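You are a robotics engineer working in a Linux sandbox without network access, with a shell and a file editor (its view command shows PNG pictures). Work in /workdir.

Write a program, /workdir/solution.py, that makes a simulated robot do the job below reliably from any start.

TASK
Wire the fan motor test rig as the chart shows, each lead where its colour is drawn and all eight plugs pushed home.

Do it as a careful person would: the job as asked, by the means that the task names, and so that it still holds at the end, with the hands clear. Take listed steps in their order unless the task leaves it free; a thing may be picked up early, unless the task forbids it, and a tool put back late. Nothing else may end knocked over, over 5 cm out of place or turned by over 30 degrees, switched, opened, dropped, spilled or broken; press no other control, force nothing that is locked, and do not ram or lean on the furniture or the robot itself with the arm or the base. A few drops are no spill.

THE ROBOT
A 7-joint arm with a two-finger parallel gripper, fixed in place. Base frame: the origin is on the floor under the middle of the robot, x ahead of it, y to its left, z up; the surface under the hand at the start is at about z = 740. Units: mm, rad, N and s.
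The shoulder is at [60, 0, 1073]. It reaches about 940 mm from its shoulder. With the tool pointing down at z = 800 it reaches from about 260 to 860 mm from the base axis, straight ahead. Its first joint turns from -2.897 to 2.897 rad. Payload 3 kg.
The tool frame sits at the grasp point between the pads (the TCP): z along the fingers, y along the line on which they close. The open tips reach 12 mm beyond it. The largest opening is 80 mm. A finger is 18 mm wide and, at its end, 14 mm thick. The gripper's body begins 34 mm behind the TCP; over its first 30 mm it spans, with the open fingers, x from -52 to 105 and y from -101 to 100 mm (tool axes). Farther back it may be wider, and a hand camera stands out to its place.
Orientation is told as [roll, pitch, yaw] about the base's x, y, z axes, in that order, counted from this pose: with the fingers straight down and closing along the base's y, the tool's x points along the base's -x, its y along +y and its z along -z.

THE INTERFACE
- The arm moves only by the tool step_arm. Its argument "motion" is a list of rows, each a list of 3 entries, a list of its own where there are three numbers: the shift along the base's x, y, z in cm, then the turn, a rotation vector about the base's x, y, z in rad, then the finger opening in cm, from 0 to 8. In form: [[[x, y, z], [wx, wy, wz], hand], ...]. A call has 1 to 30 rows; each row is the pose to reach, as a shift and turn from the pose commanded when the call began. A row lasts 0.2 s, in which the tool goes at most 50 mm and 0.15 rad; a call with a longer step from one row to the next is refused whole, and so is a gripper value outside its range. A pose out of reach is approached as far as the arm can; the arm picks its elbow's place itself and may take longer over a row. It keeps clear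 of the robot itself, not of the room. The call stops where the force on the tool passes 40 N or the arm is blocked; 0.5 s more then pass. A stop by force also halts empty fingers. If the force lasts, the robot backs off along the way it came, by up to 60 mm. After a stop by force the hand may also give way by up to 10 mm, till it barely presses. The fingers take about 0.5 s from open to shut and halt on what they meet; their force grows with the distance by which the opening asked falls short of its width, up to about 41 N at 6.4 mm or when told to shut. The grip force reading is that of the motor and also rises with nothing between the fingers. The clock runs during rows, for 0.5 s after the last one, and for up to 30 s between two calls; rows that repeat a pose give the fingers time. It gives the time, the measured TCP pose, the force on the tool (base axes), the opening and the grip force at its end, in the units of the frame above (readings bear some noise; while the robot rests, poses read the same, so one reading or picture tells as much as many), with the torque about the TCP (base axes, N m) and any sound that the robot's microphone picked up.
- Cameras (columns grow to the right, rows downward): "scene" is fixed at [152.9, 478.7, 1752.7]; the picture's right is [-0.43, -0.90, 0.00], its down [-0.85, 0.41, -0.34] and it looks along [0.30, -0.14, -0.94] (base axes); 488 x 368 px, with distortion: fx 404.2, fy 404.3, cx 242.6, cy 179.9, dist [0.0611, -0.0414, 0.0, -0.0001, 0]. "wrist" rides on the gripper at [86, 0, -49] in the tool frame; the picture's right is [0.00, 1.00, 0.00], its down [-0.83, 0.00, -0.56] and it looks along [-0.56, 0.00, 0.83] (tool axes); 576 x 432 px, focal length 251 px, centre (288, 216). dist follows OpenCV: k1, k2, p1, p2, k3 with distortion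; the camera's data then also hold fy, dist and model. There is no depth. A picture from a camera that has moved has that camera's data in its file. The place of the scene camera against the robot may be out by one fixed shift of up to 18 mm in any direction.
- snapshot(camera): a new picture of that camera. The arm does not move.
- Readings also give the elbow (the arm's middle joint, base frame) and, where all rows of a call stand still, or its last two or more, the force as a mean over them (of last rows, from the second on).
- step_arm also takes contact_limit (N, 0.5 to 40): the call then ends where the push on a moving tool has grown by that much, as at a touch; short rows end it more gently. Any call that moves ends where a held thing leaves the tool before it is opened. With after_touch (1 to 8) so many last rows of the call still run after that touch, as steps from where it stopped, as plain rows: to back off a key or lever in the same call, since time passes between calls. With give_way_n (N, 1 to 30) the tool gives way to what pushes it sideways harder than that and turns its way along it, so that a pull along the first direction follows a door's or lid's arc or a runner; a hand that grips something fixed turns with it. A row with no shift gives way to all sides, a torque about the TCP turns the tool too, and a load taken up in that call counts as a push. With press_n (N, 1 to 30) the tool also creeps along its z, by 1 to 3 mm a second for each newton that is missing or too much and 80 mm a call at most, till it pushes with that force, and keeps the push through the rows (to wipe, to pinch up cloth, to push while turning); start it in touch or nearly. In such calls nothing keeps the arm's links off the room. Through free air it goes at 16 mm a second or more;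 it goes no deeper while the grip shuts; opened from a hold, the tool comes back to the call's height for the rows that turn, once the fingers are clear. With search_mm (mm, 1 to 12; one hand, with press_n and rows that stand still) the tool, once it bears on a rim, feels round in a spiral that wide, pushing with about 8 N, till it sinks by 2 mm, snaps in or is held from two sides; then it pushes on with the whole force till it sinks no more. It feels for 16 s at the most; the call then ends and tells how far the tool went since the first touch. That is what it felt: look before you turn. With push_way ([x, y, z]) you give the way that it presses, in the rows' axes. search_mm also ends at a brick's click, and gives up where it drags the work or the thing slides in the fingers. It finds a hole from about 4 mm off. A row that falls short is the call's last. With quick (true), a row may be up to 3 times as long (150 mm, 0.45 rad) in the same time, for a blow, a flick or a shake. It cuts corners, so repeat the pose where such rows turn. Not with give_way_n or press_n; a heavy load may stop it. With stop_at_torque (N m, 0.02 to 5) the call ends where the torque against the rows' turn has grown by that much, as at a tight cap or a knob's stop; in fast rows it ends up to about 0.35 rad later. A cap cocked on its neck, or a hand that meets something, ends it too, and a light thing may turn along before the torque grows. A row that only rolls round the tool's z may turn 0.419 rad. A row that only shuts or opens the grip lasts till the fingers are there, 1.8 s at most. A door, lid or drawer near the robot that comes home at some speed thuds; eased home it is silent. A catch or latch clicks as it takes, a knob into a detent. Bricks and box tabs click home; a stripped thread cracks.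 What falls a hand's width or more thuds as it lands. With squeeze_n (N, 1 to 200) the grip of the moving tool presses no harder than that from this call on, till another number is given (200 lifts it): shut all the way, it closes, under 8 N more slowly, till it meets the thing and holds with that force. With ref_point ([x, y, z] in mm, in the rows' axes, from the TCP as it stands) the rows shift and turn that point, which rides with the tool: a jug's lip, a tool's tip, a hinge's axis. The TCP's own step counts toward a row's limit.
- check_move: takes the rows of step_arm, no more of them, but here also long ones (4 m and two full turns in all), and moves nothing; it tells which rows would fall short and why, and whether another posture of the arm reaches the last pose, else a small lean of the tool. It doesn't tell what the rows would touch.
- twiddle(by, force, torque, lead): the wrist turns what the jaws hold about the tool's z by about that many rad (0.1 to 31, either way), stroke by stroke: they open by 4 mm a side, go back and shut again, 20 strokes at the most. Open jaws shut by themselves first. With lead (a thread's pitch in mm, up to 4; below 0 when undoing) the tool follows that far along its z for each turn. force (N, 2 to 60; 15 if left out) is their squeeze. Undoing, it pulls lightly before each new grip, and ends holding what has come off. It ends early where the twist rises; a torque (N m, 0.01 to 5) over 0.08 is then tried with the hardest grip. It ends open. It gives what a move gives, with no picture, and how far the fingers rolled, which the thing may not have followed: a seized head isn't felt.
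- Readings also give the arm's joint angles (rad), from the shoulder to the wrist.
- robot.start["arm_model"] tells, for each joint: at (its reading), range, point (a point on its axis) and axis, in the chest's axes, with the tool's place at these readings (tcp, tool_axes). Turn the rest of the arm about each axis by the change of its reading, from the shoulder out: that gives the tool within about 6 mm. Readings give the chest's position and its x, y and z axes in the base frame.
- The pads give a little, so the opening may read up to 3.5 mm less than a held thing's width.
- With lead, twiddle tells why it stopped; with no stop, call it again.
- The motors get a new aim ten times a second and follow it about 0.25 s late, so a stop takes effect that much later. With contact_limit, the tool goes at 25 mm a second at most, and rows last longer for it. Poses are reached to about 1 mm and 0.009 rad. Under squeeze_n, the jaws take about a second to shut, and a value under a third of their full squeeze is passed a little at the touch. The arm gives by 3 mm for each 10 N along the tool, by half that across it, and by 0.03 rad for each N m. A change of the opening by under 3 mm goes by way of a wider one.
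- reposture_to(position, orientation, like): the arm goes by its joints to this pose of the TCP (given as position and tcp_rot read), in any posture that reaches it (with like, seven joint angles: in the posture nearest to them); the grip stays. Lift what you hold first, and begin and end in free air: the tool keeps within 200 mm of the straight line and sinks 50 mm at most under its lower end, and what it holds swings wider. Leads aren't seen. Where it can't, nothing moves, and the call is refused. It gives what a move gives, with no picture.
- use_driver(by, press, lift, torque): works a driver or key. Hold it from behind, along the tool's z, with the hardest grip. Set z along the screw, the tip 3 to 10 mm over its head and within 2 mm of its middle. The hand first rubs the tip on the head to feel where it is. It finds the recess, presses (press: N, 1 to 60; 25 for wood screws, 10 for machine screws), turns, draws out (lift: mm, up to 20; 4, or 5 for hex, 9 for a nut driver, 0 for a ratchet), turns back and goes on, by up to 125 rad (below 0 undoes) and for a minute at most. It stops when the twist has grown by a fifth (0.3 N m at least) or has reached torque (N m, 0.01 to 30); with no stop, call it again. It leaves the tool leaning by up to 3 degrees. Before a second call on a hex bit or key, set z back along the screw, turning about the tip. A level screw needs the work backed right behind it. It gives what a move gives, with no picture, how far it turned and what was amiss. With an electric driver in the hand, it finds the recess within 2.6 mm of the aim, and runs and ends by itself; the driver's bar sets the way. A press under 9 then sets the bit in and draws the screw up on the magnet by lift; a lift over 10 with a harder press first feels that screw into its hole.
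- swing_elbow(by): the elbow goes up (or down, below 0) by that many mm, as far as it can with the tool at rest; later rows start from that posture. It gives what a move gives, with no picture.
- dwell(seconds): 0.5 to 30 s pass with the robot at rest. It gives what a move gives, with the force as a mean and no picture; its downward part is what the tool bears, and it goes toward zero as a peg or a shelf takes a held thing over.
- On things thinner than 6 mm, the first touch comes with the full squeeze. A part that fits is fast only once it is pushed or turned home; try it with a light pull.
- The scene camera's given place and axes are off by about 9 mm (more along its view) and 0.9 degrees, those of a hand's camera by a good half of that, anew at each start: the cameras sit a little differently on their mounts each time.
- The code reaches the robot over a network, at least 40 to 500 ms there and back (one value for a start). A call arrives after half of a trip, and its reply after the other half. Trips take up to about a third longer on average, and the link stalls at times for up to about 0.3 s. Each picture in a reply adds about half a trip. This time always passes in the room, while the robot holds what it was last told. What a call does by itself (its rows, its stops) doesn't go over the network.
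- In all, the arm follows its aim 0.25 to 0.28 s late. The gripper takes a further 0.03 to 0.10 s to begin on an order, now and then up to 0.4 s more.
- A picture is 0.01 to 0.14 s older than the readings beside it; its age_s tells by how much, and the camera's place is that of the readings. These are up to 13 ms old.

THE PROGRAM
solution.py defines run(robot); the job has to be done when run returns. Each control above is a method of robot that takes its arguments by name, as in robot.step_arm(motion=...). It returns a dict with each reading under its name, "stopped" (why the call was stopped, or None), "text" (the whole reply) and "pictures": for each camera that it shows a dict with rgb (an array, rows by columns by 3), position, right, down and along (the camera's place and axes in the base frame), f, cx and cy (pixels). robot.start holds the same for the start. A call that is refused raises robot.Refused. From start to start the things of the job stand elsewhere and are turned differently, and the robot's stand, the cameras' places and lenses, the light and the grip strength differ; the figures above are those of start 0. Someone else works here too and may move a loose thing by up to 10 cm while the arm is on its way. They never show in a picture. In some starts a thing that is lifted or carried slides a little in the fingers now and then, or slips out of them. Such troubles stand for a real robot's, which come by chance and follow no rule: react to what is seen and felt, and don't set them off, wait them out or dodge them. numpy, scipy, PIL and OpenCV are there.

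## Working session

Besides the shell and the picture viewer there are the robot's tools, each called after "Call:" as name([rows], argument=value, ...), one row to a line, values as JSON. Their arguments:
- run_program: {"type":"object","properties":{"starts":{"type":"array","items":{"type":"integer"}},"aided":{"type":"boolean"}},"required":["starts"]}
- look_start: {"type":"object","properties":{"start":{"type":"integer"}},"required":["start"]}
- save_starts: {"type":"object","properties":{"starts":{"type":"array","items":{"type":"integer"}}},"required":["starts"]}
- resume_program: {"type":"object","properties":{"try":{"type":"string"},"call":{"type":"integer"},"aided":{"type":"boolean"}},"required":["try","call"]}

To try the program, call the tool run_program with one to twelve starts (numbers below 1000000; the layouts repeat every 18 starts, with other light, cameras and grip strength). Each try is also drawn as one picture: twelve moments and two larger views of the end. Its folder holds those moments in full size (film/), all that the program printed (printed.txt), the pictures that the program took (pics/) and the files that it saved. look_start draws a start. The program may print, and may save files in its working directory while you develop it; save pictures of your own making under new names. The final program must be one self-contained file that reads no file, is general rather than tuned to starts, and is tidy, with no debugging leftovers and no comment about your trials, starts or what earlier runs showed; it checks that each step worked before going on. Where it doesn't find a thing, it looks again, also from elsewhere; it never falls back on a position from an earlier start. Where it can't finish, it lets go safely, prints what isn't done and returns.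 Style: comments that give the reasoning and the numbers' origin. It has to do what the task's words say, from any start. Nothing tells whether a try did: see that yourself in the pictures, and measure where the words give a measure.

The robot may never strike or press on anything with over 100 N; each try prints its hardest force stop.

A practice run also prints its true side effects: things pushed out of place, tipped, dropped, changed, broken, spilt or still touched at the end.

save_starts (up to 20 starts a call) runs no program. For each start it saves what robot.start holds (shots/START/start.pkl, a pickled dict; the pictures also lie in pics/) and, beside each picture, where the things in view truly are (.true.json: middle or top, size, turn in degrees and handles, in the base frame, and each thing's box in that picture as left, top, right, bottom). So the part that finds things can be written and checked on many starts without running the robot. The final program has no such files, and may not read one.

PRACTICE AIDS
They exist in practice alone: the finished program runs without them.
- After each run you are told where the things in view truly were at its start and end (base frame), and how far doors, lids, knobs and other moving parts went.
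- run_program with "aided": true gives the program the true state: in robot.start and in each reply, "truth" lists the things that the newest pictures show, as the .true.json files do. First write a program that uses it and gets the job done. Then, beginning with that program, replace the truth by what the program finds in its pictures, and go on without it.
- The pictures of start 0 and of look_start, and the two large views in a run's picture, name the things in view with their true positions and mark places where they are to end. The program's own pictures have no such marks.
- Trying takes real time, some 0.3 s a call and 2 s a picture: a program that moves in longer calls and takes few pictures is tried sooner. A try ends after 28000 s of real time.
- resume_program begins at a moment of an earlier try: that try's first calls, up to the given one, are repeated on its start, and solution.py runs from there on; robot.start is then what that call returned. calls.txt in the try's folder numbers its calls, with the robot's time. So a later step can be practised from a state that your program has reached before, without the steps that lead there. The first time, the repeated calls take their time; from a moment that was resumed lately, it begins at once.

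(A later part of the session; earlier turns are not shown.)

```bash
cd /workdir && cat src/a_base.py src/b_rig.py src/c_sight.py
```

```text
from itertools import product
from types import SimpleNamespace

import cv2
import numpy as np
from scipy import ndimage
from scipy.optimize import least_squares
from scipy.sparse import csgraph
from scipy.spatial import cKDTree
from scipy.spatial.transform import Rotation

UP = np.array([0.0, 0.0, 1.0])
TOOL_DOWN = np.diag([-1.0, 1.0, -1.0])     # the tool's axes at tcp_rot = 0
TABLE_Z = 740.0                            # from the task; refined with the rig


def unit(v):
    v = np.asarray(v, float)
    return v / (np.linalg.norm(v, axis=-1, keepdims=True) + 1e-12)


# The hand camera in the tool's frame, as the task gives it.
CAMERA_AT = np.array([86.0, 0.0, -49.0])
CAMERA_AXES = unit([[0, 1, 0], [-0.827, 0, -0.562], [-0.562, 0, 0.827]]).T


def turn(vector):
    return Rotation.from_rotvec(vector).as_matrix()


def turn_of(matrix):
    return Rotation.from_matrix(matrix).as_rotvec()


def yawed(angle):
    return turn([0.0, 0.0, angle])


def tool_axes(heading, pitch=0.0, roll=0.0):
    """Tool axes; pitch > 0 lifts the camera's side, roll leans to the side."""
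    return yawed(heading) @ turn([roll, 0, 0]) @ turn([0, pitch, 0]) @ TOOL_DOWN


class View:
    """A picture with its camera's pose (columns of R: right, down, along)."""

    def __init__(self, picture):
        self.rgb = np.ascontiguousarray(picture["rgb"][..., :3], np.uint8)
        axes = np.array([picture[k] for k in ("right", "down", "along")], float).T
        u, _, vt = np.linalg.svd(axes)
        self.told = (u @ vt, np.array(picture["position"], float))
        self.R, self.t = self.told
        # Pixel centres lie at half numbers in the given cx and cy.
        self.K = np.array([[picture["f"], 0, picture["cx"] - 0.5],
                           [0, picture.get("fy", picture["f"]), picture["cy"] - 0.5], [0, 0, 1]])
        if picture.get("dist") is not None:
            self.rgb = cv2.undistort(self.rgb, self.K, np.array(picture["dist"], float))
        self.size = self.rgb.shape[1::-1]

    def place(self, mount, rig):
        """Apply the mount's error (turn, shift) and go into the rig's frame."""
        R, t = rig.R.T @ self.told[0], rig.R.T @ (self.told[1] - rig.t)
        self.R, self.t = R @ turn(mount[:3]), t + R @ mount[3:]
        # The told pose is steadier than the TCP's reading, so the tool is taken from it.
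        self.tool_R = R @ CAMERA_AXES.T
        self.tool_p = t - self.tool_R @ CAMERA_AT
        return self

    def project(self, points):
        c = (np.asarray(points, float) - self.t) @ self.R @ self.K.T
        return c[..., :2] / np.maximum(c[..., 2:], 1e-3)

    def depth(self, points):
        return (np.asarray(points, float) - self.t) @ self.R[:, 2]

    def rays(self, pixels):
        pixels = np.asarray(pixels, float)
        xy = (pixels - self.K[:2, 2]) / self.K[[0, 1], [0, 1]]
        return np.concatenate([xy, np.ones_like(xy[..., :1])], -1) @ self.R.T

    def flatten(self, image, origin, col_step, row_step, size, border=0):
        """Resample an image of this view on a plane's grid (size: columns, rows)."""
        H = self.K @ self.R.T @ np.column_stack([col_step, row_step, origin - self.t])
        out = cv2.warpPerspective(image, H, size, flags=cv2.INTER_LINEAR | cv2.WARP_INVERSE_MAP,
                                  borderValue=(border,) * 4)
        if min(H[2] @ [c, r, 1] for c in (0, size[0]) for r in (0, size[1])) < 1:
            behind = H[2, 0] * np.arange(size[0]) + H[2, 1] * np.arange(size[1])[:, None] + H[2, 2] < 1
            out[behind] = border
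        return out


def ramp(value, low, high):
    """0 at low, 1 at high, straight between."""
    return np.clip((value - low) / (high - low), 0, 1)
# The rig in its own frame: origin on the table below the middle of the row of
# sockets, x towards the chart, y to the left. All sizes were triangulated from
# hand camera pictures of the rig.
BOX_TOP, RAIL_TOP = 52.0, 22.0
BOX_X = (-32.0, 107.0)
BOX_Y = {"switch": (181.0, 283.0), "supply": (5.0, 155.0), "motor": (-131.0, -21.0),
         "meter": (-283.0, -169.0)}
RAIL_X, RAIL_Y = (-103.0, -67.0), (-310.0, 310.0)
SOCKET_Y = (255.0, 209.0, 103.0, 57.0, -53.0, -99.0, -203.0, -249.0)
HOLE_X, HOLE_Y = -85.0, (276.0, 204.0, 116.0, 44.0, -44.0, -116.0, -204.0, -276.0)


class Rig:
    def __init__(self, x, y, z, heading):
        self.pose = np.array([x, y, z, heading], float)
        self.R, self.t = yawed(heading), self.pose[:3]

    def to_base(self, points):
        return np.asarray(points, float) @ self.R.T + self.t


def rig_colours(rgb):
    """How much each pixel looks like the blue box, the green box and the rail."""
    r, g, b = np.log(cv2.GaussianBlur(rgb.astype("f4"), (0, 0), 0.7) + 8).transpose(2, 0, 1)
    blue = np.clip((np.minimum(b - r, 2 * (b - g)) - 0.35) / 0.2, 0, 1)
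    green = np.clip((np.minimum(g - r, 2 * (g - b)) - 0.15) / 0.15, 0, 1)
    wood = np.clip((np.minimum(2 * (r - g), r - b) - 0.25) / 0.2, 0, 1) * (g - b > 0.12)
    return [c.astype("f4") for c in (blue, green, wood)]


def match_rig(view, centre, reach, headings, cell):
    """Best (score 0..1, Rig) for the two coloured boxes and the rail in a view."""
    colours = rig_colours(view.rgb)
    parts = [(BOX_TOP, BOX_X, BOX_Y["supply"], 30), (BOX_TOP, BOX_X, BOX_Y["motor"], 30),
             (RAIL_TOP, RAIL_X, RAIL_Y, 30)]
    half = int((reach + 360) / cell)
    inner = int(reach / cell)
    best = (-1.0, None)
    for heading in headings:
        R = yawed(heading)
        score = 0
        for colour, (z, xs, ys, rim) in zip(colours, parts):
            middle = R @ [np.mean(xs), np.mean(ys), z] + [centre[0], centre[1], TABLE_Z]
            flat = view.flatten(colour, middle - half * cell * (R[:, 0] + R[:, 1]),
                                cell * R[:, 0], cell * R[:, 1], (2 * half + 1,) * 2)
            small = [int(np.ptp(s) / cell / 2) * 2 + 1 for s in (xs, ys)]
            large = [s + 2 * int(rim / cell) for s in small]
            inside = cv2.boxFilter(flat, -1, tuple(small), normalize=False)
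            around = cv2.boxFilter(flat, -1, tuple(large), normalize=False) - inside
            fit = inside / np.prod(small) - around / (np.prod(large) - np.prod(small))
            score = score + fit[half - inner:half + inner + 1, half - inner:half + inner + 1] / 3
        row, col = np.unravel_index(np.argmax(score), score.shape)
        if score[row, col] > best[0]:
            x, y, _ = R @ [(col - inner) * cell, (row - inner) * cell, 0]
            best = (float(score[row, col]), Rig(centre[0] + x, centre[1] + y, TABLE_Z, heading))
    return best


def spot_rig(view):
    """Search the arm's whole reach coarsely, then finely round the best fit."""
    _, rig = match_rig(view, (0, 0), 900, np.radians(np.arange(0, 360, 3)), 10.0)
    return match_rig(view, rig.t, 40, rig.pose[3] + np.radians(np.arange(-4, 4.1, 0.5)), 2.0)


MARKS = np.array([(0, y, BOX_TOP) for y in SOCKET_Y] + [(HOLE_X, y, RAIL_TOP) for y in HOLE_Y])
RING_RADIUS, HOLE_RADIUS = 8.7, 2.5        # a socket's printed ring; a hole in the rail


def find_mark(view, index, point, reach):
    """Pixel of the round mark near a point (rig frame), or None if it isn't plain."""
    socket = index < len(SOCKET_Y)
    radius, cell = (RING_RADIUS, 0.5) if socket else (HOLE_RADIUS, 0.35)
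    pixel = view.project(point)
    if not ((pixel > 15) & (pixel < np.array(view.size) - 15)).all() or unit(view.t - point)[2] < 0.45:
        return None
    rim, free = int(radius / cell) + 6, int(reach / cell)
    corner = point - [(rim + free) * cell, (rim + free) * cell, 0]
    flat = view.flatten(view.rgb, corner, [cell, 0, 0], [0, cell, 0], (2 * (rim + free) + 1,) * 2)
    flat = np.log(cv2.GaussianBlur(flat.astype("f4"), (0, 0), 1.0) + 15)
    gx, gy = (cv2.Sobel(flat, -1, *d) / 8 / cell for d in ((1, 0), (0, 1)))
    dy, dx = np.mgrid[-rim:rim + 1, -rim:rim + 1] * cell
    r = np.hypot(dx, dy) + 1e-6
    ring = np.exp(-0.5 * ((r - radius) / 0.5) ** 2)
    # The colour step across the circle, in four quarters: a true mark has the
    # same step in all of them, a cable or a letter only in some.
    steps = []
    for quarter in ((dx >= 0) & (dy > 0), (dx > 0) & (dy <= 0), (dx <= 0) & (dy < 0), (dx < 0) & (dy >= 0)):
        k = ring * quarter / (ring * quarter).sum() / r
        step = cv2.filter2D(gx, -1, (k * dx).astype("f4")) + cv2.filter2D(gy, -1, (k * dy).astype("f4"))
        steps.append(step[rim:-rim, rim:-rim])
    mean = np.mean(steps, 0)
    strength = np.linalg.norm(mean, axis=-1) if socket else mean.sum(-1) / np.sqrt(3)
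    weakest = np.min([(s * unit(mean)).sum(-1) for s in steps], 0)
    even = np.where(weakest > 0.5 * np.abs(strength), strength, 0)
    row, col = np.unravel_index(np.argmax(even), even.shape)
    if even[row, col] < 0.1 or min(row, col) < 1 or max(row, col) >= 2 * free:
        return None
    peak = []
    for a, b, c in (strength[row, col - 1:col + 2], strength[row - 1:row + 2, col]):
        if b < max(a, c):
            return None
        peak.append(0.5 * (a - c) / (a - 2 * b + c))
    return view.project(point + cell * np.array([col + peak[0] - free, row + peak[1] - free, 0]))


def calibrate(views, rig, mount):
    """Fit the rig's pose and the hand camera's mount to the marks in the views.

    Returns (rig, mount, number of marks that agree within half a pixel)."""
    agree = 0
    for reach in (21.0, 12.0, 3.0):
        seen = [(k, i, find_mark(view.place(mount, rig), i, mark, reach))
                for k, view in enumerate(views) for i, mark in enumerate(MARKS)]
        seen = [(k, i, *pixel) for k, i, pixel in seen if pixel is not None]
        if len(seen) < 8:
            return rig, mount, 0
        seen = np.array(seen)
        which, index = seen[:, 0].astype(int), seen[:, 1].astype(int)

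        def misses(x):
            out, trial = np.zeros((len(seen), 2)), Rig(*x[6:])
            for k in np.unique(which):
                pick = which == k
                out[pick] = views[k].place(x[:6], trial).project(MARKS[index[pick]]) - seen[pick, 2:]
            # The task gives the mount's error as some 5 mm and 0.01 rad.
            return np.r_[out.ravel(), 0.3 * x[:6] / [0.01, 0.01, 0.01, 5, 5, 5]]

        x = np.r_[mount, rig.pose]
        for loss, scale in (("soft_l1", 0.5), ("cauchy", 0.3)):
            x = least_squares(misses, x, loss=loss, f_scale=scale, x_scale="jac").x
        mount, rig = x[:6], Rig(*x[6:])
        agree = int((np.abs(misses(x)[:-6]).reshape(-1, 2).max(1) < 0.5).sum())
    for view in views:
        view.place(mount, rig)
    return rig, mount, agree
# What stands fixed on the table, as boxes (x, y and z ranges) in the rig's frame.
TABLE_X, TABLE_Y = (-290.0, 330.0), (-468.0, 468.0)
SOLIDS = {"table": (TABLE_X, TABLE_Y, (-30.0, 0.0)),
          "rail": (RAIL_X, RAIL_Y, (0.0, RAIL_TOP)),
          **{name: (BOX_X, ys, (0.0, BOX_TOP)) for name, ys in BOX_Y.items()},
          "rotor": ((39.0, 99.0), (-106.0, -46.0), (BOX_TOP, 95.0))}
SURFACE = {name: i for i, name in enumerate(SOLIDS)}
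COLOURS = ("red", "yellow", "blue", "black")
CELL = 2.0                                 # the grid for carving: half a cable's thickness


def ground(points):
    """The height of the fixed things under each point."""
    x, y = points[..., 0], points[..., 1]
    return np.max([top * ((x > x0) & (x < x1) & (y > y0) & (y < y1))
                   for (x0, x1), (y0, y1), (_, top) in SOLIDS.values()], 0)


def cast(view):
    """For each pixel, the fixed surface that it shows (-1: none) and the point on it."""
    cols, rows = np.meshgrid(np.arange(view.size[0]), np.arange(view.size[1]))
    rays = view.rays(np.dstack([cols, rows])).astype("f4").transpose(2, 0, 1).copy()
    step = 1 / np.where(np.abs(rays) < 1e-6, np.float32(1e-6), rays)
    nearest, surface = np.full(cols.shape, 1e4, "f4"), np.full(cols.shape, -1, "i1")
    for index, box in enumerate(SOLIDS.values()):
        a, b = ((np.array(box)[:, k] - view.t).astype("f4")[:, None, None] * step for k in (0, 1))
        enter, leave = np.minimum(a, b).max(0), np.maximum(a, b).min(0)
        hit = (enter < leave) & (enter > 0) & (enter < nearest)
        nearest[hit], surface[hit] = enter[hit], index
    return surface, view.t.astype("f4")[:, None, None] + nearest * rays


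def hand_mask(view, opening, rim=2.0):
    """Pixels that the fingers and the gripper's body cover, with a rim in mm."""
    # Sections through a finger (z, inner y, outer y), from its outline in pictures.
    sections = ((12 + rim, 0, 14), (-9, 0, 14), (-28, 10, 25), (-45, 10, 27))
    blocks = [[(x, side * (opening / 2 + y), z) for z, inner, outer in pair
               for y in (inner - rim, outer + rim) for x in (-9 - rim, 9 + rim)]
              for pair in zip(sections, sections[1:]) for side in (-1, 1)]
    blocks.append([(x, y, z) for x in (-35, 25) for y in (-101, 101) for z in (-34, -44)])
    mask = np.zeros(view.size[::-1], np.uint8)
    for block in blocks:
        pixels = view.project(np.array(block) @ view.tool_R.T + view.tool_p)
        cv2.fillConvexPoly(mask, cv2.convexHull(np.round(pixels).astype(np.int32)), 1)
    return mask > 0


def shade(x, y):
    """How much darker (in log units) the table is near the rail, the boxes and the wall."""
    total = 0.3 * np.exp(-np.abs(y - TABLE_Y[0]) / 15)
    for name in ("rail", *BOX_Y):
        (x0, x1), (y0, y1), _ = SOLIDS[name]
        away = np.hypot(x - np.clip(x, x0, x1), y - np.clip(y, y0, y1))
        total = total + (0.6 * np.exp(-away / 13) if name == "rail" else 0.85 * np.exp(-away / 28))
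    return total


def balanced(view, grey):
    """Log colours against the grey pixels: (redness, yellowness, brightness)."""
    light = np.log(cv2.GaussianBlur(view.rgb.astype("f4"), (0, 0), 0.6) + 4)
    r, g, b = (light - np.median(light[grey], 0)).transpose(2, 0, 1)
    return r - g, g - b, (r + g + b) / 3


def grown(pixels, size=5):
    return cv2.dilate(pixels.astype("u1"), np.ones((size, size), "u1")) > 0


def read_colours(view, opening):
    """Give the view, per pixel and lead colour, .tint (0 to about 1) and .votes (-1 to 1).

    Against the grey table, (redness, yellowness) is about (1.25, 0.1) for the red
    lead, (0.2, 1.6) for the yellow, (-0.55, -0.75) for the blue, (0.25, 0.35) for
    the rail and (-0.2, -0.35) for the supply; the limits lie between these. The
    black lead is darker than the table by about 1.6."""
    surface, (x, y, view.floor) = cast(view)
    view.hand = hand_mask(view, opening)
    table = (surface == SURFACE["table"]) & ~view.hand
    red, yellow, bright = balanced(view, table if table.sum() > 2000 else ~view.hand)
    blue = -red - yellow

    # Black is what is darker than the face behind it. The table is lit unevenly,
    # so its own brightness is taken from a window wider than a plug.
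    window = np.ones((int(45 * view.K[0, 0] / view.t[2]) // 2 * 2 + 1,) * 2, "u1")
    inner, shaded = table & ~grown(~table), shade(x, y)
    behind = cv2.dilate(np.where(inner, cv2.blur(bright, (3, 3)) + shaded, -3).astype("f4"), window)
    behind = cv2.erode(np.where(inner, behind, 3).astype("f4"), window)
    behind = np.minimum(behind, 0.5) - shaded
    for name, box in list(SOLIDS.items())[1:]:
        top = view.floor > box[2][1] - 0.01
        for face in (top, ~top):
            face = face & (surface == SURFACE[name]) & ~view.hand
            if face.any():
                behind[face] = np.median(bright[face])
    behind[surface < 0] = 0
    chroma = np.hypot(red, yellow)
    plain = 1 - ramp(chroma, 0.25, 0.4)
    # Over the rail, a pixel that lacks the wood's colour is black too, however glossy.
    wood = surface == SURFACE["rail"]
    darker = behind - bright + 1.2 * np.maximum(0.33 - chroma, 0) * ~grown(~wood, 7)
    darker = darker * ramp(-bright, 0.2, 0.5) * plain
    # Closing fills the streaks of gloss and the bright ring on a plug's tail.
    darker = cv2.morphologyEx(darker.astype("f4"), cv2.MORPH_CLOSE, np.ones((window.shape[0] // 12 + 1,) * 2))
    yellow = yellow * ramp(red, -0.1, 0) * ramp(yellow - red, -0.1, 0.2)

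    view.tint = np.dstack([np.clip([red, yellow, blue / 1.1], 0, 1).transpose(1, 2, 0),
                           (-bright - chroma) / 1.3]).astype("f4")
    votes = 2 * ramp(np.dstack([red, yellow - 0.35 * grown(wood, 7), blue, darker]), np.array([0.35, 0.15, 0.3, 0.15], "f4"),
                     np.array([0.75, 0.55, 0.8, 0.8], "f4")) - 1
    supply = grown(surface == SURFACE["supply"])
    votes[supply, 2] = (ramp(blue, 0.75, 1.0) - ramp(-blue, -0.4, -0.2))[supply]
    dark = grown(np.isin(surface, [SURFACE["meter"], SURFACE["rotor"]])) | (behind < -1.1)
    votes[dark, 3] = -np.maximum(1 - plain, ramp(bright, -1.0, -0.6))[dark]
    # One lead may hide another; the floor and the sockets' rings have colours of their own.
    votes = np.where((votes < 0) & (votes.max(-1, keepdims=True) > 0.3), 0.3 * votes, votes)
    rings = (np.abs(view.floor - BOX_TOP) < 0.1) & (np.abs(x) < RING_RADIUS + 2)
    rings[rings] = np.hypot(x[rings], np.abs(y[rings, None] - SOCKET_Y).min(1)) < RING_RADIUS + 2
    beyond = grown(surface < 0, 9)
    votes[beyond] = np.minimum(votes[beyond], 0)
    votes[rings] = np.minimum(votes[rings], [0, 1, 1, 0])
    votes[view.hand] = 0
    view.votes = votes.astype("f4")
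    return view


def carve(views, low, high):
    """Points (a CELL apart, between two corners) that the views agree are of each colour."""
    xs, ys, zs = (np.arange(a, b, CELL) for a, b in zip(low, high))
    found = [[] for _ in COLOURS]
    for z in zs:
        yes = np.zeros((len(ys), len(xs), len(COLOURS)), "f4")
        net = yes.copy()
        for view in views:
            plane = (np.array([xs[0], ys[0], z]), [CELL, 0, 0], [0, CELL, 0], (len(xs), len(ys)))
            votes = view.flatten(view.votes, *plane)
            votes[view.flatten(view.floor, *plane) > z] = 0
            yes += np.maximum(votes, 0)
            net += votes
        # Two views fix a point; a vote against counts thrice, but less for black,
        # whose gloss often looks grey.
        agreed = yes + (net - yes) * np.array([3, 3, 3, 1.7], "f4") > 1.6
        for k, points in enumerate(found):
            rows, cols = np.nonzero(agreed[..., k])
            points.append(np.column_stack([xs[cols], ys[rows], np.full(len(rows), z)]))
    clouds = {colour: np.concatenate(points) for colour, points in zip(COLOURS, found)}
    # Deep between the boxes and the rail, black can't be told from shadow.
    x, y, z = clouds["black"].T
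    shadow = (shade(x, y) > 0.5) & (z < RAIL_TOP) | (x > BOX_X[0]) & (shade(x, y) > 0.6) & (z < BOX_TOP)
    clouds["black"] = clouds["black"][~shadow & ((x < BOX_X[1]) | (np.abs(y) > RAIL_Y[1]))]
    return clouds
```

```bash
cd /workdir && cat src/d_plug.py src/e_cable.py src/f_arm.py
```

```text
# A plug, measured in close pictures: a square body with the pin at one end. Its frame
# has the origin in the body's middle, x towards the pin and y towards the side
# where the cable leaves.
HALF = np.array([17.0, 7.0, 7.0])
EDGE_RADIUS = 1.5
PIN_LENGTH, PIN_RADIUS = 18.0, 2.0
SLEEVE_X, SLEEVE_LENGTH = 6.0, 9.0         # the cable's stiff sleeve


class Plug:
    def __init__(self, colour, centre, R, quality=1.0):
        self.colour, self.centre, self.R = colour, np.asarray(centre, float), R
        self.quality = quality             # the share of its outline that the pictures bear out
        self.sure = 0.0                    # how clearly they tell the pin's end from the tail

    def at(self, *local):
        return self.centre + np.stack(np.broadcast_arrays(*local), -1) @ self.R.T

    @property
    def known(self):
        return self.quality > 0.45

    @property
    def axis(self):
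        return self.R[:, 0]

    @property
    def tip(self):
        return self.at(HALF[0] + PIN_LENGTH, 0, 0)

    @property
    def sleeve(self):
        return self.at(SLEEVE_X, HALF[1] + SLEEVE_LENGTH, 0)

    def in_hole(self):
        """Whether the pin is in a socket or in a hole of the rail."""
        off = MARKS - self.tip
        return self.axis[2] < -0.9 and ((np.hypot(off[:, 0], off[:, 1]) < 5) & (off[:, 2] > 5)).any()

    def sunk(self):
        """How deep the body or the pin would be in a fixed thing, were this pose right."""
        spine = self.at(np.linspace(-12, 12, 4), 0, 0)
        body = (ground(spine) - spine[:, 2]).max() + 5
        pin = self.at(HALF[0] + 0.7 * PIN_LENGTH, 0, 0)
        return max(body, 0 if self.in_hole() else ground(pin) - pin[2])

    def holds(self, points, rim):
        return (np.abs((points - self.centre) @ self.R) < HALF + rim).all(-1)


def sample(image, pixels, border=0):
    """Values of an image at pixels (any shape, then column and row)."""
    flat = pixels.reshape(-1, pixels.shape[-2], 2).astype("f4")
    out = cv2.remap(image, flat, None, cv2.INTER_LINEAR, borderValue=(border,) * 4)
    return out.reshape(pixels.shape[:-1] + image.shape[2:])


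def body_edges():
    """Points on the twelve edges of the body, with the normals of the two faces at each."""
    rows, eye, core = [], np.eye(3), HALF - EDGE_RADIUS
    for along, count in enumerate((8, 3, 3)):
        i, j = (along + 1) % 3, (along + 2) % 3
        for a, b in ((1, 1), (1, -1), (-1, 1), (-1, -1)):
            rows += [(core * (a * eye[i] + b * eye[j] + s * eye[along]), a * eye[i], b * eye[j])
                     for s in (np.arange(count) + 0.5) / count * 2 - 1]
    return np.array(rows).transpose(1, 0, 2)


EDGES = body_edges()
CORNERS = np.array(list(product((-1, 1), repeat=3))) * (HALF - EDGE_RADIUS)


def outline(plug, eye):
    """Points on the body's outline as seen from the eye, and their outward directions."""
    points, one, two = plug.at(*EDGES[0].T), EDGES[1] @ plug.R.T, EDGES[2] @ plug.R.T
    rays = points - eye
    rim = (rays * one).sum(1) * (rays * two).sum(1) < 0
    out = unit(np.cross(np.cross(one, two), rays))
    out *= np.sign((out * (one + two)).sum(1))[:, None]
    return (points + EDGE_RADIUS * out)[rim], out[rim]


def in_sight(view, points):
    pixels = view.project(points)
    inside = ((pixels > 4) & (pixels < np.array(view.size) - 5)).all(-1) & (view.depth(points) > 20)
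    cols, rows = np.where(inside[..., None], pixels, 0).astype(int).T
    return inside & ~view.hand[rows, cols].T & (view.floor[rows, cols].T < points[..., 2] + 1)


def find_steps(view, tint, points, out, reach):
    """Along each outward line, where the tint falls off (mm), and how plainly (0..1)."""
    along = np.arange(-reach - 1.5, reach + 1.6, 0.25)
    line = sample(tint, view.project(points[:, None] + along[:, None] * out[:, None]))
    fall = -ndimage.gaussian_filter1d(line, 2.0, axis=1, order=1)
    drop = line[:, :-12] - line[:, 12:]
    best = np.argmax(fall[:, 6:-6] * np.maximum(drop, 0) * np.exp(-0.5 * (along[6:-6] / reach) ** 2), 1) + 6
    k = np.arange(len(points))
    a, b, c = fall[k, best - 1], fall[k, best], fall[k, best + 1]
    shift = np.clip(0.5 * (a - c) / np.minimum(a - 2 * b + c, -1e-6), -1, 1)
    return along[best] + 0.25 * shift, ramp(drop[k, best - 6], 0.1, 0.4)


def fit_plug(plug, views, belief=np.zeros((6, 6))):
    """Move the plug until its outline lies on the colour's edges in all views.

    belief is the inverse covariance of the first pose (shift, then 10 times the turn)."""
    tints = [np.ascontiguousarray(view.tint[..., COLOURS.index(plug.colour)]) for view in views]
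    first = plug
    for reach in (5.0, 4.0, 4.0, 3.0, 3.0, 2.0, 2.0, 2.0):
        rows = []
        for view, tint in zip(views, tints):
            points, out = outline(plug, view.t)
            seen = in_sight(view, points)
            if seen.sum() > 3:
                points, out = points[seen], out[seen]
                miss, plain = find_steps(view, tint, points, out, reach)
                # Blur makes the tint spread by about a third of a pixel.
                pixel = view.depth(plug.centre) / view.K[0, 0]
                rows.append(np.column_stack([out, np.cross(points - plug.centre, out) / 10, miss - 0.3 * pixel,
                                             plain, np.full(len(out), 1 / (0.5 + pixel))]))
        if len(rows) < (1 if belief.any() else 2):
            return Plug(plug.colour, plug.centre, plug.R, 0.0)
        rows = np.concatenate(rows)
        J, (miss, plain, sharp) = rows[:, :6], rows[:, 6:].T
        back, step = np.r_[first.centre - plug.centre, 10 * turn_of(first.R @ plug.R.T)], np.zeros(6)
        # No corner can be below the table.
        corners = plug.at(*CORNERS.T)
        lift, depth = np.c_[np.tile(UP, (8, 1)), np.cross(corners - plug.centre, UP) / 10], EDGE_RADIUS - corners[:, 2]
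        for _ in range(3):
            weight = 4 * plain * sharp ** 2 / (1 + ((miss - J @ step) / (0.3 * reach)) ** 2)
            push = 15.0 * (depth > lift @ step)
            step = np.linalg.solve(J.T * weight @ J + lift.T * push @ lift + belief + 0.3 * np.eye(6),
                                   J.T @ (weight * miss) + lift.T @ (push * depth) + belief @ back)
        plug = Plug(plug.colour, plug.centre + step[:3], turn(step[3:] / 10) @ plug.R)
    plug.quality = np.average(plain * np.exp(-0.5 * ((miss - J @ step) * sharp / 0.6) ** 2), weights=sharp)
    return plug


def votes_for(views, colour, points):
    """The mean vote at each point, over the views that see it."""
    seen = np.array([in_sight(view, points) for view in views])
    votes = np.array([sample(view.votes, view.project(points))[..., COLOURS.index(colour)] for view in views])
    return (votes * seen).sum(0) / np.maximum(seen.sum(0), 1)


def pin_shows(plug, views):
    """How much brighter or darker than the ground beside it the pin's place looks."""
    contrast = []
    spine = plug.at(HALF[0] + np.arange(5.0, PIN_LENGTH - 1), 0, 0)
    for view in views:
        across = np.cross(plug.axis, unit(plug.centre - view.t))
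        if in_sight(view, spine).all() and np.linalg.norm(across) > 0.6:
            grid = spine[:, None] + np.array([-4.5, -1.2, 0, 1.2, 4.5])[:, None] * unit(across)
            light = np.log(sample(view.rgb, view.project(grid)).mean(-1) + 8.0)
            beyond = light[:, 1:4] - np.clip(light[:, 1:4], *np.sort(light[:, [0, 4]], 1).T[..., None])
            tinted = sample(view.tint, view.project(spine))[:, :3].max(1) > 0.3
            contrast.append(np.median(np.abs(beyond).max(1) * ~tinted))
    return np.mean(contrast) if contrast else 0.0


def orient(plug, views):
    """Tell the pin's end and the cable's side, which the bare body doesn't show."""
    scores = []
    for flip in (0, np.pi):
        R = plug.R @ turn([0, flip, 0])
        trial = Plug(plug.colour, plug.centre, R)
        # A pin that is seen speaks for this end; one in the air or in the table, against.
        pin = 3 * min(pin_shows(trial, views), 0.3) - 1.5 * ramp(R[2, 0], 0.4, 0.8) - 2 * (trial.sunk() > 2)
        for quarter in range(4):
            trial = Plug(plug.colour, plug.centre, R @ turn([quarter * np.pi / 2, 0, 0]), plug.quality)
            # The sleeve is there, and the same place nearer the tail is bare.
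            sleeve, bare = votes_for(views, plug.colour, trial.at(
                np.array([[SLEEVE_X], [-SLEEVE_X]]), HALF[1] + np.arange(4.0, SLEEVE_LENGTH + 4), 0)).mean(1)
            scores.append((sleeve - 0.5 * bare + pin, flip, trial))
    score, flip, best = max(scores, key=lambda s: s[0])
    best.sure = score - max(s[0] for s in scores if s[1] != flip)
    return best


def settled(plug):
    """A plug that is within the fit's error of resting on the ground lies flat on it."""
    floor = ground(plug.centre)
    if plug.centre[2] - floor < HALF[2] + 1.3 and abs(plug.axis[2]) < 0.25:
        side = plug.R[:, 1 + np.argmax(np.abs(plug.R[2, 1:]))]
        side = side * np.sign(side[2])
        plug.R = turn(unit(np.cross(side, UP)) * np.arccos(min(side[2], 1))) @ plug.R
        plug.centre[2] = floor + HALF[2]
    return plug


def spread_directions(count):
    """Directions spread evenly over the upper half of a sphere."""
    z, angle = (np.arange(count) + 0.5) / count, np.arange(count) * np.pi * (3 - np.sqrt(5))
    return np.column_stack([np.sqrt(1 - z * z) * np.cos(angle), np.sqrt(1 - z * z) * np.sin(angle), z])


def frame_along(axis):
    side = unit(np.cross(UP if abs(axis[2]) < 0.9 else [1, 0, 0], axis))
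    return np.column_stack([axis, side, np.cross(axis, side)])


def find_plugs(colour, points, views):
    """Plugs among the carved points of one colour, the best first."""
    if len(points) < 100:
        return []
    low = points.min(0) - 16 * CELL
    cells = np.round((points - low) / CELL).astype(int)
    grid = np.zeros(cells.max(0) + 17, "f4")
    grid[tuple(cells.T)] = 1
    grid = ndimage.uniform_filter(grid, 5)          # about the cube that fits into a body
    thick = grid[tuple(cells.T)]
    frames = [frame_along(axis) for axis in spread_directions(120)]
    spines = np.array([R[:, 0] for R in frames])[:, None] * np.linspace(-13, 13, 7)[:, None]
    seeds = points[(thick > 0.5) & (cells % 2 == 0).all(1)]
    if not len(seeds):
        return []
    filled = grid[tuple(np.round((seeds[:, None, None] + spines - low) / CELL).astype(int).T)].mean(0).T
    # The carved hull is too full above a plug, so of two equal places the lower wins.
    filled -= 0.002 * seeds[:, 2:]
    plugs = []
    for _ in range(10):
        seed, way = np.unravel_index(np.argmax(filled), filled.shape)
        if filled[seed, way] < 0.4:
            break
        close = sorted(views, key=lambda view: np.linalg.norm(view.t - seeds[seed]))
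        close = [view for view in close if in_sight(view, seeds[[seed]])[0]][:7]
        starts = [Plug(colour, seeds[seed], frames[way] @ turn([roll, 0, 0])) for roll in (0, np.pi / 4)]
        if seeds[seed, 2] < 2 * HALF[2] + 2 and frames[way][2, 0] < 0.7:
            starts.append(Plug(colour, [*seeds[seed, :2], HALF[2]], frame_along(unit(frames[way][:, 0] * [1, 1, 0]))))
        plug = max((fit_plug(start, close) for start in starts), key=lambda p: p.quality)
        plugs.append((plug, close))
        alike = np.abs(spines[:, -1] @ frames[way][:, 0]) > 13 * np.cos(0.6)
        filled[np.ix_(np.linalg.norm(seeds - seeds[seed], axis=1) < 9, alike)] = 0
        if plug.quality > 0.5:
            filled[plug.holds(seeds, 4.0)] = 0
    kept = []
    for plug, close in sorted(plugs, key=lambda p: -p[0].quality):
        spine = plug.at(np.linspace(-13, 13, 7), 0, 0)
        if plug.quality > 0.2 and not any(other.holds(spine, 2.0).any() for other in kept):
            plug = orient(plug, close)
            solid = votes_for(close, colour, plug.at(np.linspace(-13, 13, 7)[None], 0, 0)).mean()
            if plug.sunk() < 2 and solid > 0.3:
                kept.append(settled(plug))
    return kept[:2]
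LEAD_LENGTH = 430.0                        # between the sleeves, traced in pictures


class Cable:
    """The middle line of one lead's carved points, as beads with their directions."""

    def __init__(self, points, plugs):
        for plug in plugs:
            points = points[~plug.holds(points, 3.0)]
        self.beads, self.ways, self.girth = np.zeros((0, 3)), np.zeros((0, 3)), np.zeros(0)
        if len(points) < 20:
            return
        tree = cKDTree(points)
        seeds = points[np.unique(np.floor(points / 4.0), axis=0, return_index=True)[1]]
        rows = []
        for seed in seeds:
            for _ in range(2):
                near = points[tree.query_ball_point(seed, 9.0)]
                spread, axes = np.linalg.eigh(np.cov(near.T, bias=True))
                way, offset = axes[:, 2], near.mean(0) - seed
                seed = seed + offset - way * (offset @ way)
            if len(near) >= 6 and spread[2] > 6:
                rows.append([*seed, *way, np.sqrt(max(spread[0] + spread[1], 0))])
        if not rows:
            return
        rows = np.array(rows)
        rows = rows[np.unique(np.floor(rows[:, :3] / 4.0), axis=0, return_index=True)[1]]
        # Specks that are shorter than a plug are noise.
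        _, part = csgraph.connected_components(self.links(rows[:, :3], 8.0))
        long = [k for k in np.unique(part) if np.linalg.norm(np.ptp(rows[part == k, :3], axis=0)) > 20]
        rows = rows[np.isin(part, long)]
        self.beads, self.ways, self.girth = rows[:, :3], rows[:, 3:6], rows[:, 6]

    @staticmethod
    def links(beads, reach):
        tree = cKDTree(beads)
        return tree.sparse_distance_matrix(tree, reach).tocsr()

    def along(self, point):
        """The distance from a point to each bead, following the cable over gaps of up to 8 cm."""
        beads = np.vstack([self.beads, point])
        bridges = csgraph.minimum_spanning_tree(np.linalg.norm(beads[:, None] - beads, axis=-1) + 1e-3)
        graph = self.links(beads, 9.0).maximum(bridges - bridges.multiply(bridges > 80))
        return csgraph.dijkstra(graph, directed=False, indices=len(beads) - 1)[:-1]

    def far_end(self, point):
        """The bead that is farthest along the cable from a point, and that distance."""
        along = np.nan_to_num(self.along(point), posinf=-1)
        return self.beads[np.argmax(along)], along.max()

    def core(self):
        """A bead of the longest unbroken piece."""
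        _, part = csgraph.connected_components(self.links(self.beads, 9.0))
        return self.beads[np.argmax(part == np.argmax(np.bincount(part)))]
# From the arm's model: the shoulder, the wrist's distance behind the TCP, the sixth
# joint's distance from the tool's axis, and how far that joint gets from the shoulder.
SHOULDER = np.array([60.0, 0.0, 1073.0])
WRIST_BACK, WRIST_ASIDE, REACH = 207.0, 88.0, 719.0
# The last joint's range is centred this far to the left of the way the arm points.
MID_HEADING, HEADING_RANGE = np.pi / 4, 2.86


class Arm:
    """Moves the tool and takes pictures; all poses are in the rig's frame."""

    def __init__(self, robot):
        self.robot, self.reply = robot, robot.start
        self.opening, self.mount = 80.0, np.zeros(6)
        self.use(Rig(0, 0, 0, 0))

    def use(self, rig):
        self.rig, self.bias = rig, np.zeros(3)
        self.shoulder = (SHOULDER - rig.t) @ rig.R
        self.p, self.R = self.measured()

    def measured(self):
        R = Rotation.from_euler("xyz", self.reply["tcp_rot"]).as_matrix() @ TOOL_DOWN
        return (np.array(self.reply["position"]) - self.rig.t) @ self.rig.R + self.bias, self.rig.R.T @ R

    def mid_heading(self, p):
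        out = p - self.shoulder
        return np.arctan2(out[..., 1], out[..., 0]) + MID_HEADING

    def angles(self, p, R):
        """Heading and tilt vector of poses; the heading is the one that the wrist can take."""
        lean = np.cross(-UP, R[..., 2])
        tilt = unit(lean) * np.arctan2(np.linalg.norm(lean, axis=-1), -R[..., 2, 2])[..., None]
        side = Rotation.from_rotvec(-tilt).apply(np.array(R[..., 1]))
        middle = self.mid_heading(p)
        off = (np.arctan2(-side[..., 0], side[..., 1]) - middle + np.pi) % (2 * np.pi) - np.pi
        return middle + off, tilt, off

    def upright(self, p, R, at):
        """Axes that point straight down at another place, turned as little as the wrist allows."""
        heading, _, _ = self.angles(p, R)
        middle = self.mid_heading(at)
        return tool_axes(np.clip(heading, middle - HEADING_RANGE + 0.6, middle + HEADING_RANGE - 0.6))

    def strain(self, p, R):
        """0 for poses that are well within reach, over 1 for those beyond it."""
        to_wrist = p - WRIST_BACK * R[..., 2] - self.shoulder
        along = (to_wrist * R[..., 2]).sum(-1)
        across = np.sqrt(np.maximum((to_wrist ** 2).sum(-1) - along ** 2, 0))
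        stretch = (np.hypot(along, across - WRIST_ASIDE) - REACH + 45) / 40
        twist = (np.abs(self.angles(p, R)[2]) - HEADING_RANGE + 0.7) / 0.55
        return np.maximum(np.maximum(stretch, twist), 0)

    def steps(self, poses, length, angle, start=None):
        """Poses along straight lines through the given ones, at most so far apart."""
        out, (p0, R0) = [], start or (self.p, self.R)
        for p1, R1 in poses:
            (h0, t0, _), (h1, t1, _) = self.angles(p0, R0), self.angles(p1, R1)
            swing = np.hypot(h1 - h0, 1.1 * np.linalg.norm(t1 - t0)) * (1 + 0.15 * np.linalg.norm(t1 - t0))
            count = max(1, int(np.ceil(max(np.linalg.norm(p1 - p0) / length, swing / angle))))
            out += [(p0 + s * (p1 - p0), turn(t0 + s * (t1 - t0)) @ tool_axes(h0 + s * (h1 - h0)))
                    for s in np.arange(1, count + 1) / count]
            p0, R0 = p1, R1
        return out

    def rows(self, poses):
        return [[(self.rig.R @ (p - self.p) / 10).tolist(), (self.rig.R @ turn_of(R @ self.R.T)).tolist(),
                 self.opening / 10] for p, R in poses]

    def can(self, poses):
        """Whether the arm, from where it is, gets through all these poses."""
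        return "would fall short" not in self.robot.check_move(motion=self.rows(self.steps(poses, 400, 0.9)[:30]))

    def go(self, *poses, step=45.0, rest=0, **options):
        """Move through the poses, by step mm a row at most. False if the move ended early."""
        todo = self.steps(poses or [(self.p, self.R)], step, 0.14)
        todo += todo[-1:] * rest
        while todo:
            # 20 rows turn by less than half a turn, so that their vectors are unambiguous.
            count = 20 if np.linalg.norm(turn_of(todo[:20][-1][1] @ self.R.T)) > 1.0 else 30
            part, todo = todo[:count], todo[count:]
            self.reply = self.robot.step_arm(motion=self.rows(part), **options)
            p, R = self.measured()
            if (self.reply["stopped"] or np.linalg.norm(p - part[-1][0]) > 9
                    or np.linalg.norm(turn_of(R @ part[-1][1].T)) > 0.07):
                self.p, self.R = p, R
                return False
            self.p, self.R = part[-1]
        return True

    def shift(self, by, **options):
        return self.go((self.p + by, self.R), **options)

    def grip(self, opening):
        """Set the fingers' opening and give the width that they come to."""
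        self.opening = opening
        self.go(rest=3)
        return self.width

    @property
    def width(self):
        return self.reply["grip_width"]

    def press(self, force, search=None):
        """Push straight down with this force, feeling round for a hole if asked."""
        options = {"search_mm": search} if search else {}
        self.reply = self.robot.step_arm(motion=self.rows([(self.p, self.R)] * 10), press_n=force,
                                         push_way=[0, 0, -1], **options)
        self.p, self.R = self.measured()

    def picture(self):
        """A placed view from the hand; it also corrects where the tool is taken to be."""
        view = View(self.robot.snapshot(camera="wrist")["pictures"]["wrist"]).place(self.mount, self.rig)
        self.bias = self.bias + view.tool_p - self.measured()[0]
        self.p, self.R = view.tool_p, view.tool_R
        return view

    def unwind(self, p):
        """Come to p, pointing down, with the elbow up and the wrist in mid range."""
        target = self.rig.to_base(p)
        bearing = float(np.arctan2(target[1] - SHOULDER[1], target[0] - SHOULDER[0]))
        try:
            self.reply = self.robot.reposture_to(position=target.tolist(), orientation=[0.0, 0.0, bearing],
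                                                 like=[bearing, 0.2, 0.0, 2.2, 0.0, 0.75, 0.8])
        except self.robot.Refused:
            return False
        self.p, self.R = self.measured()
        return True
```

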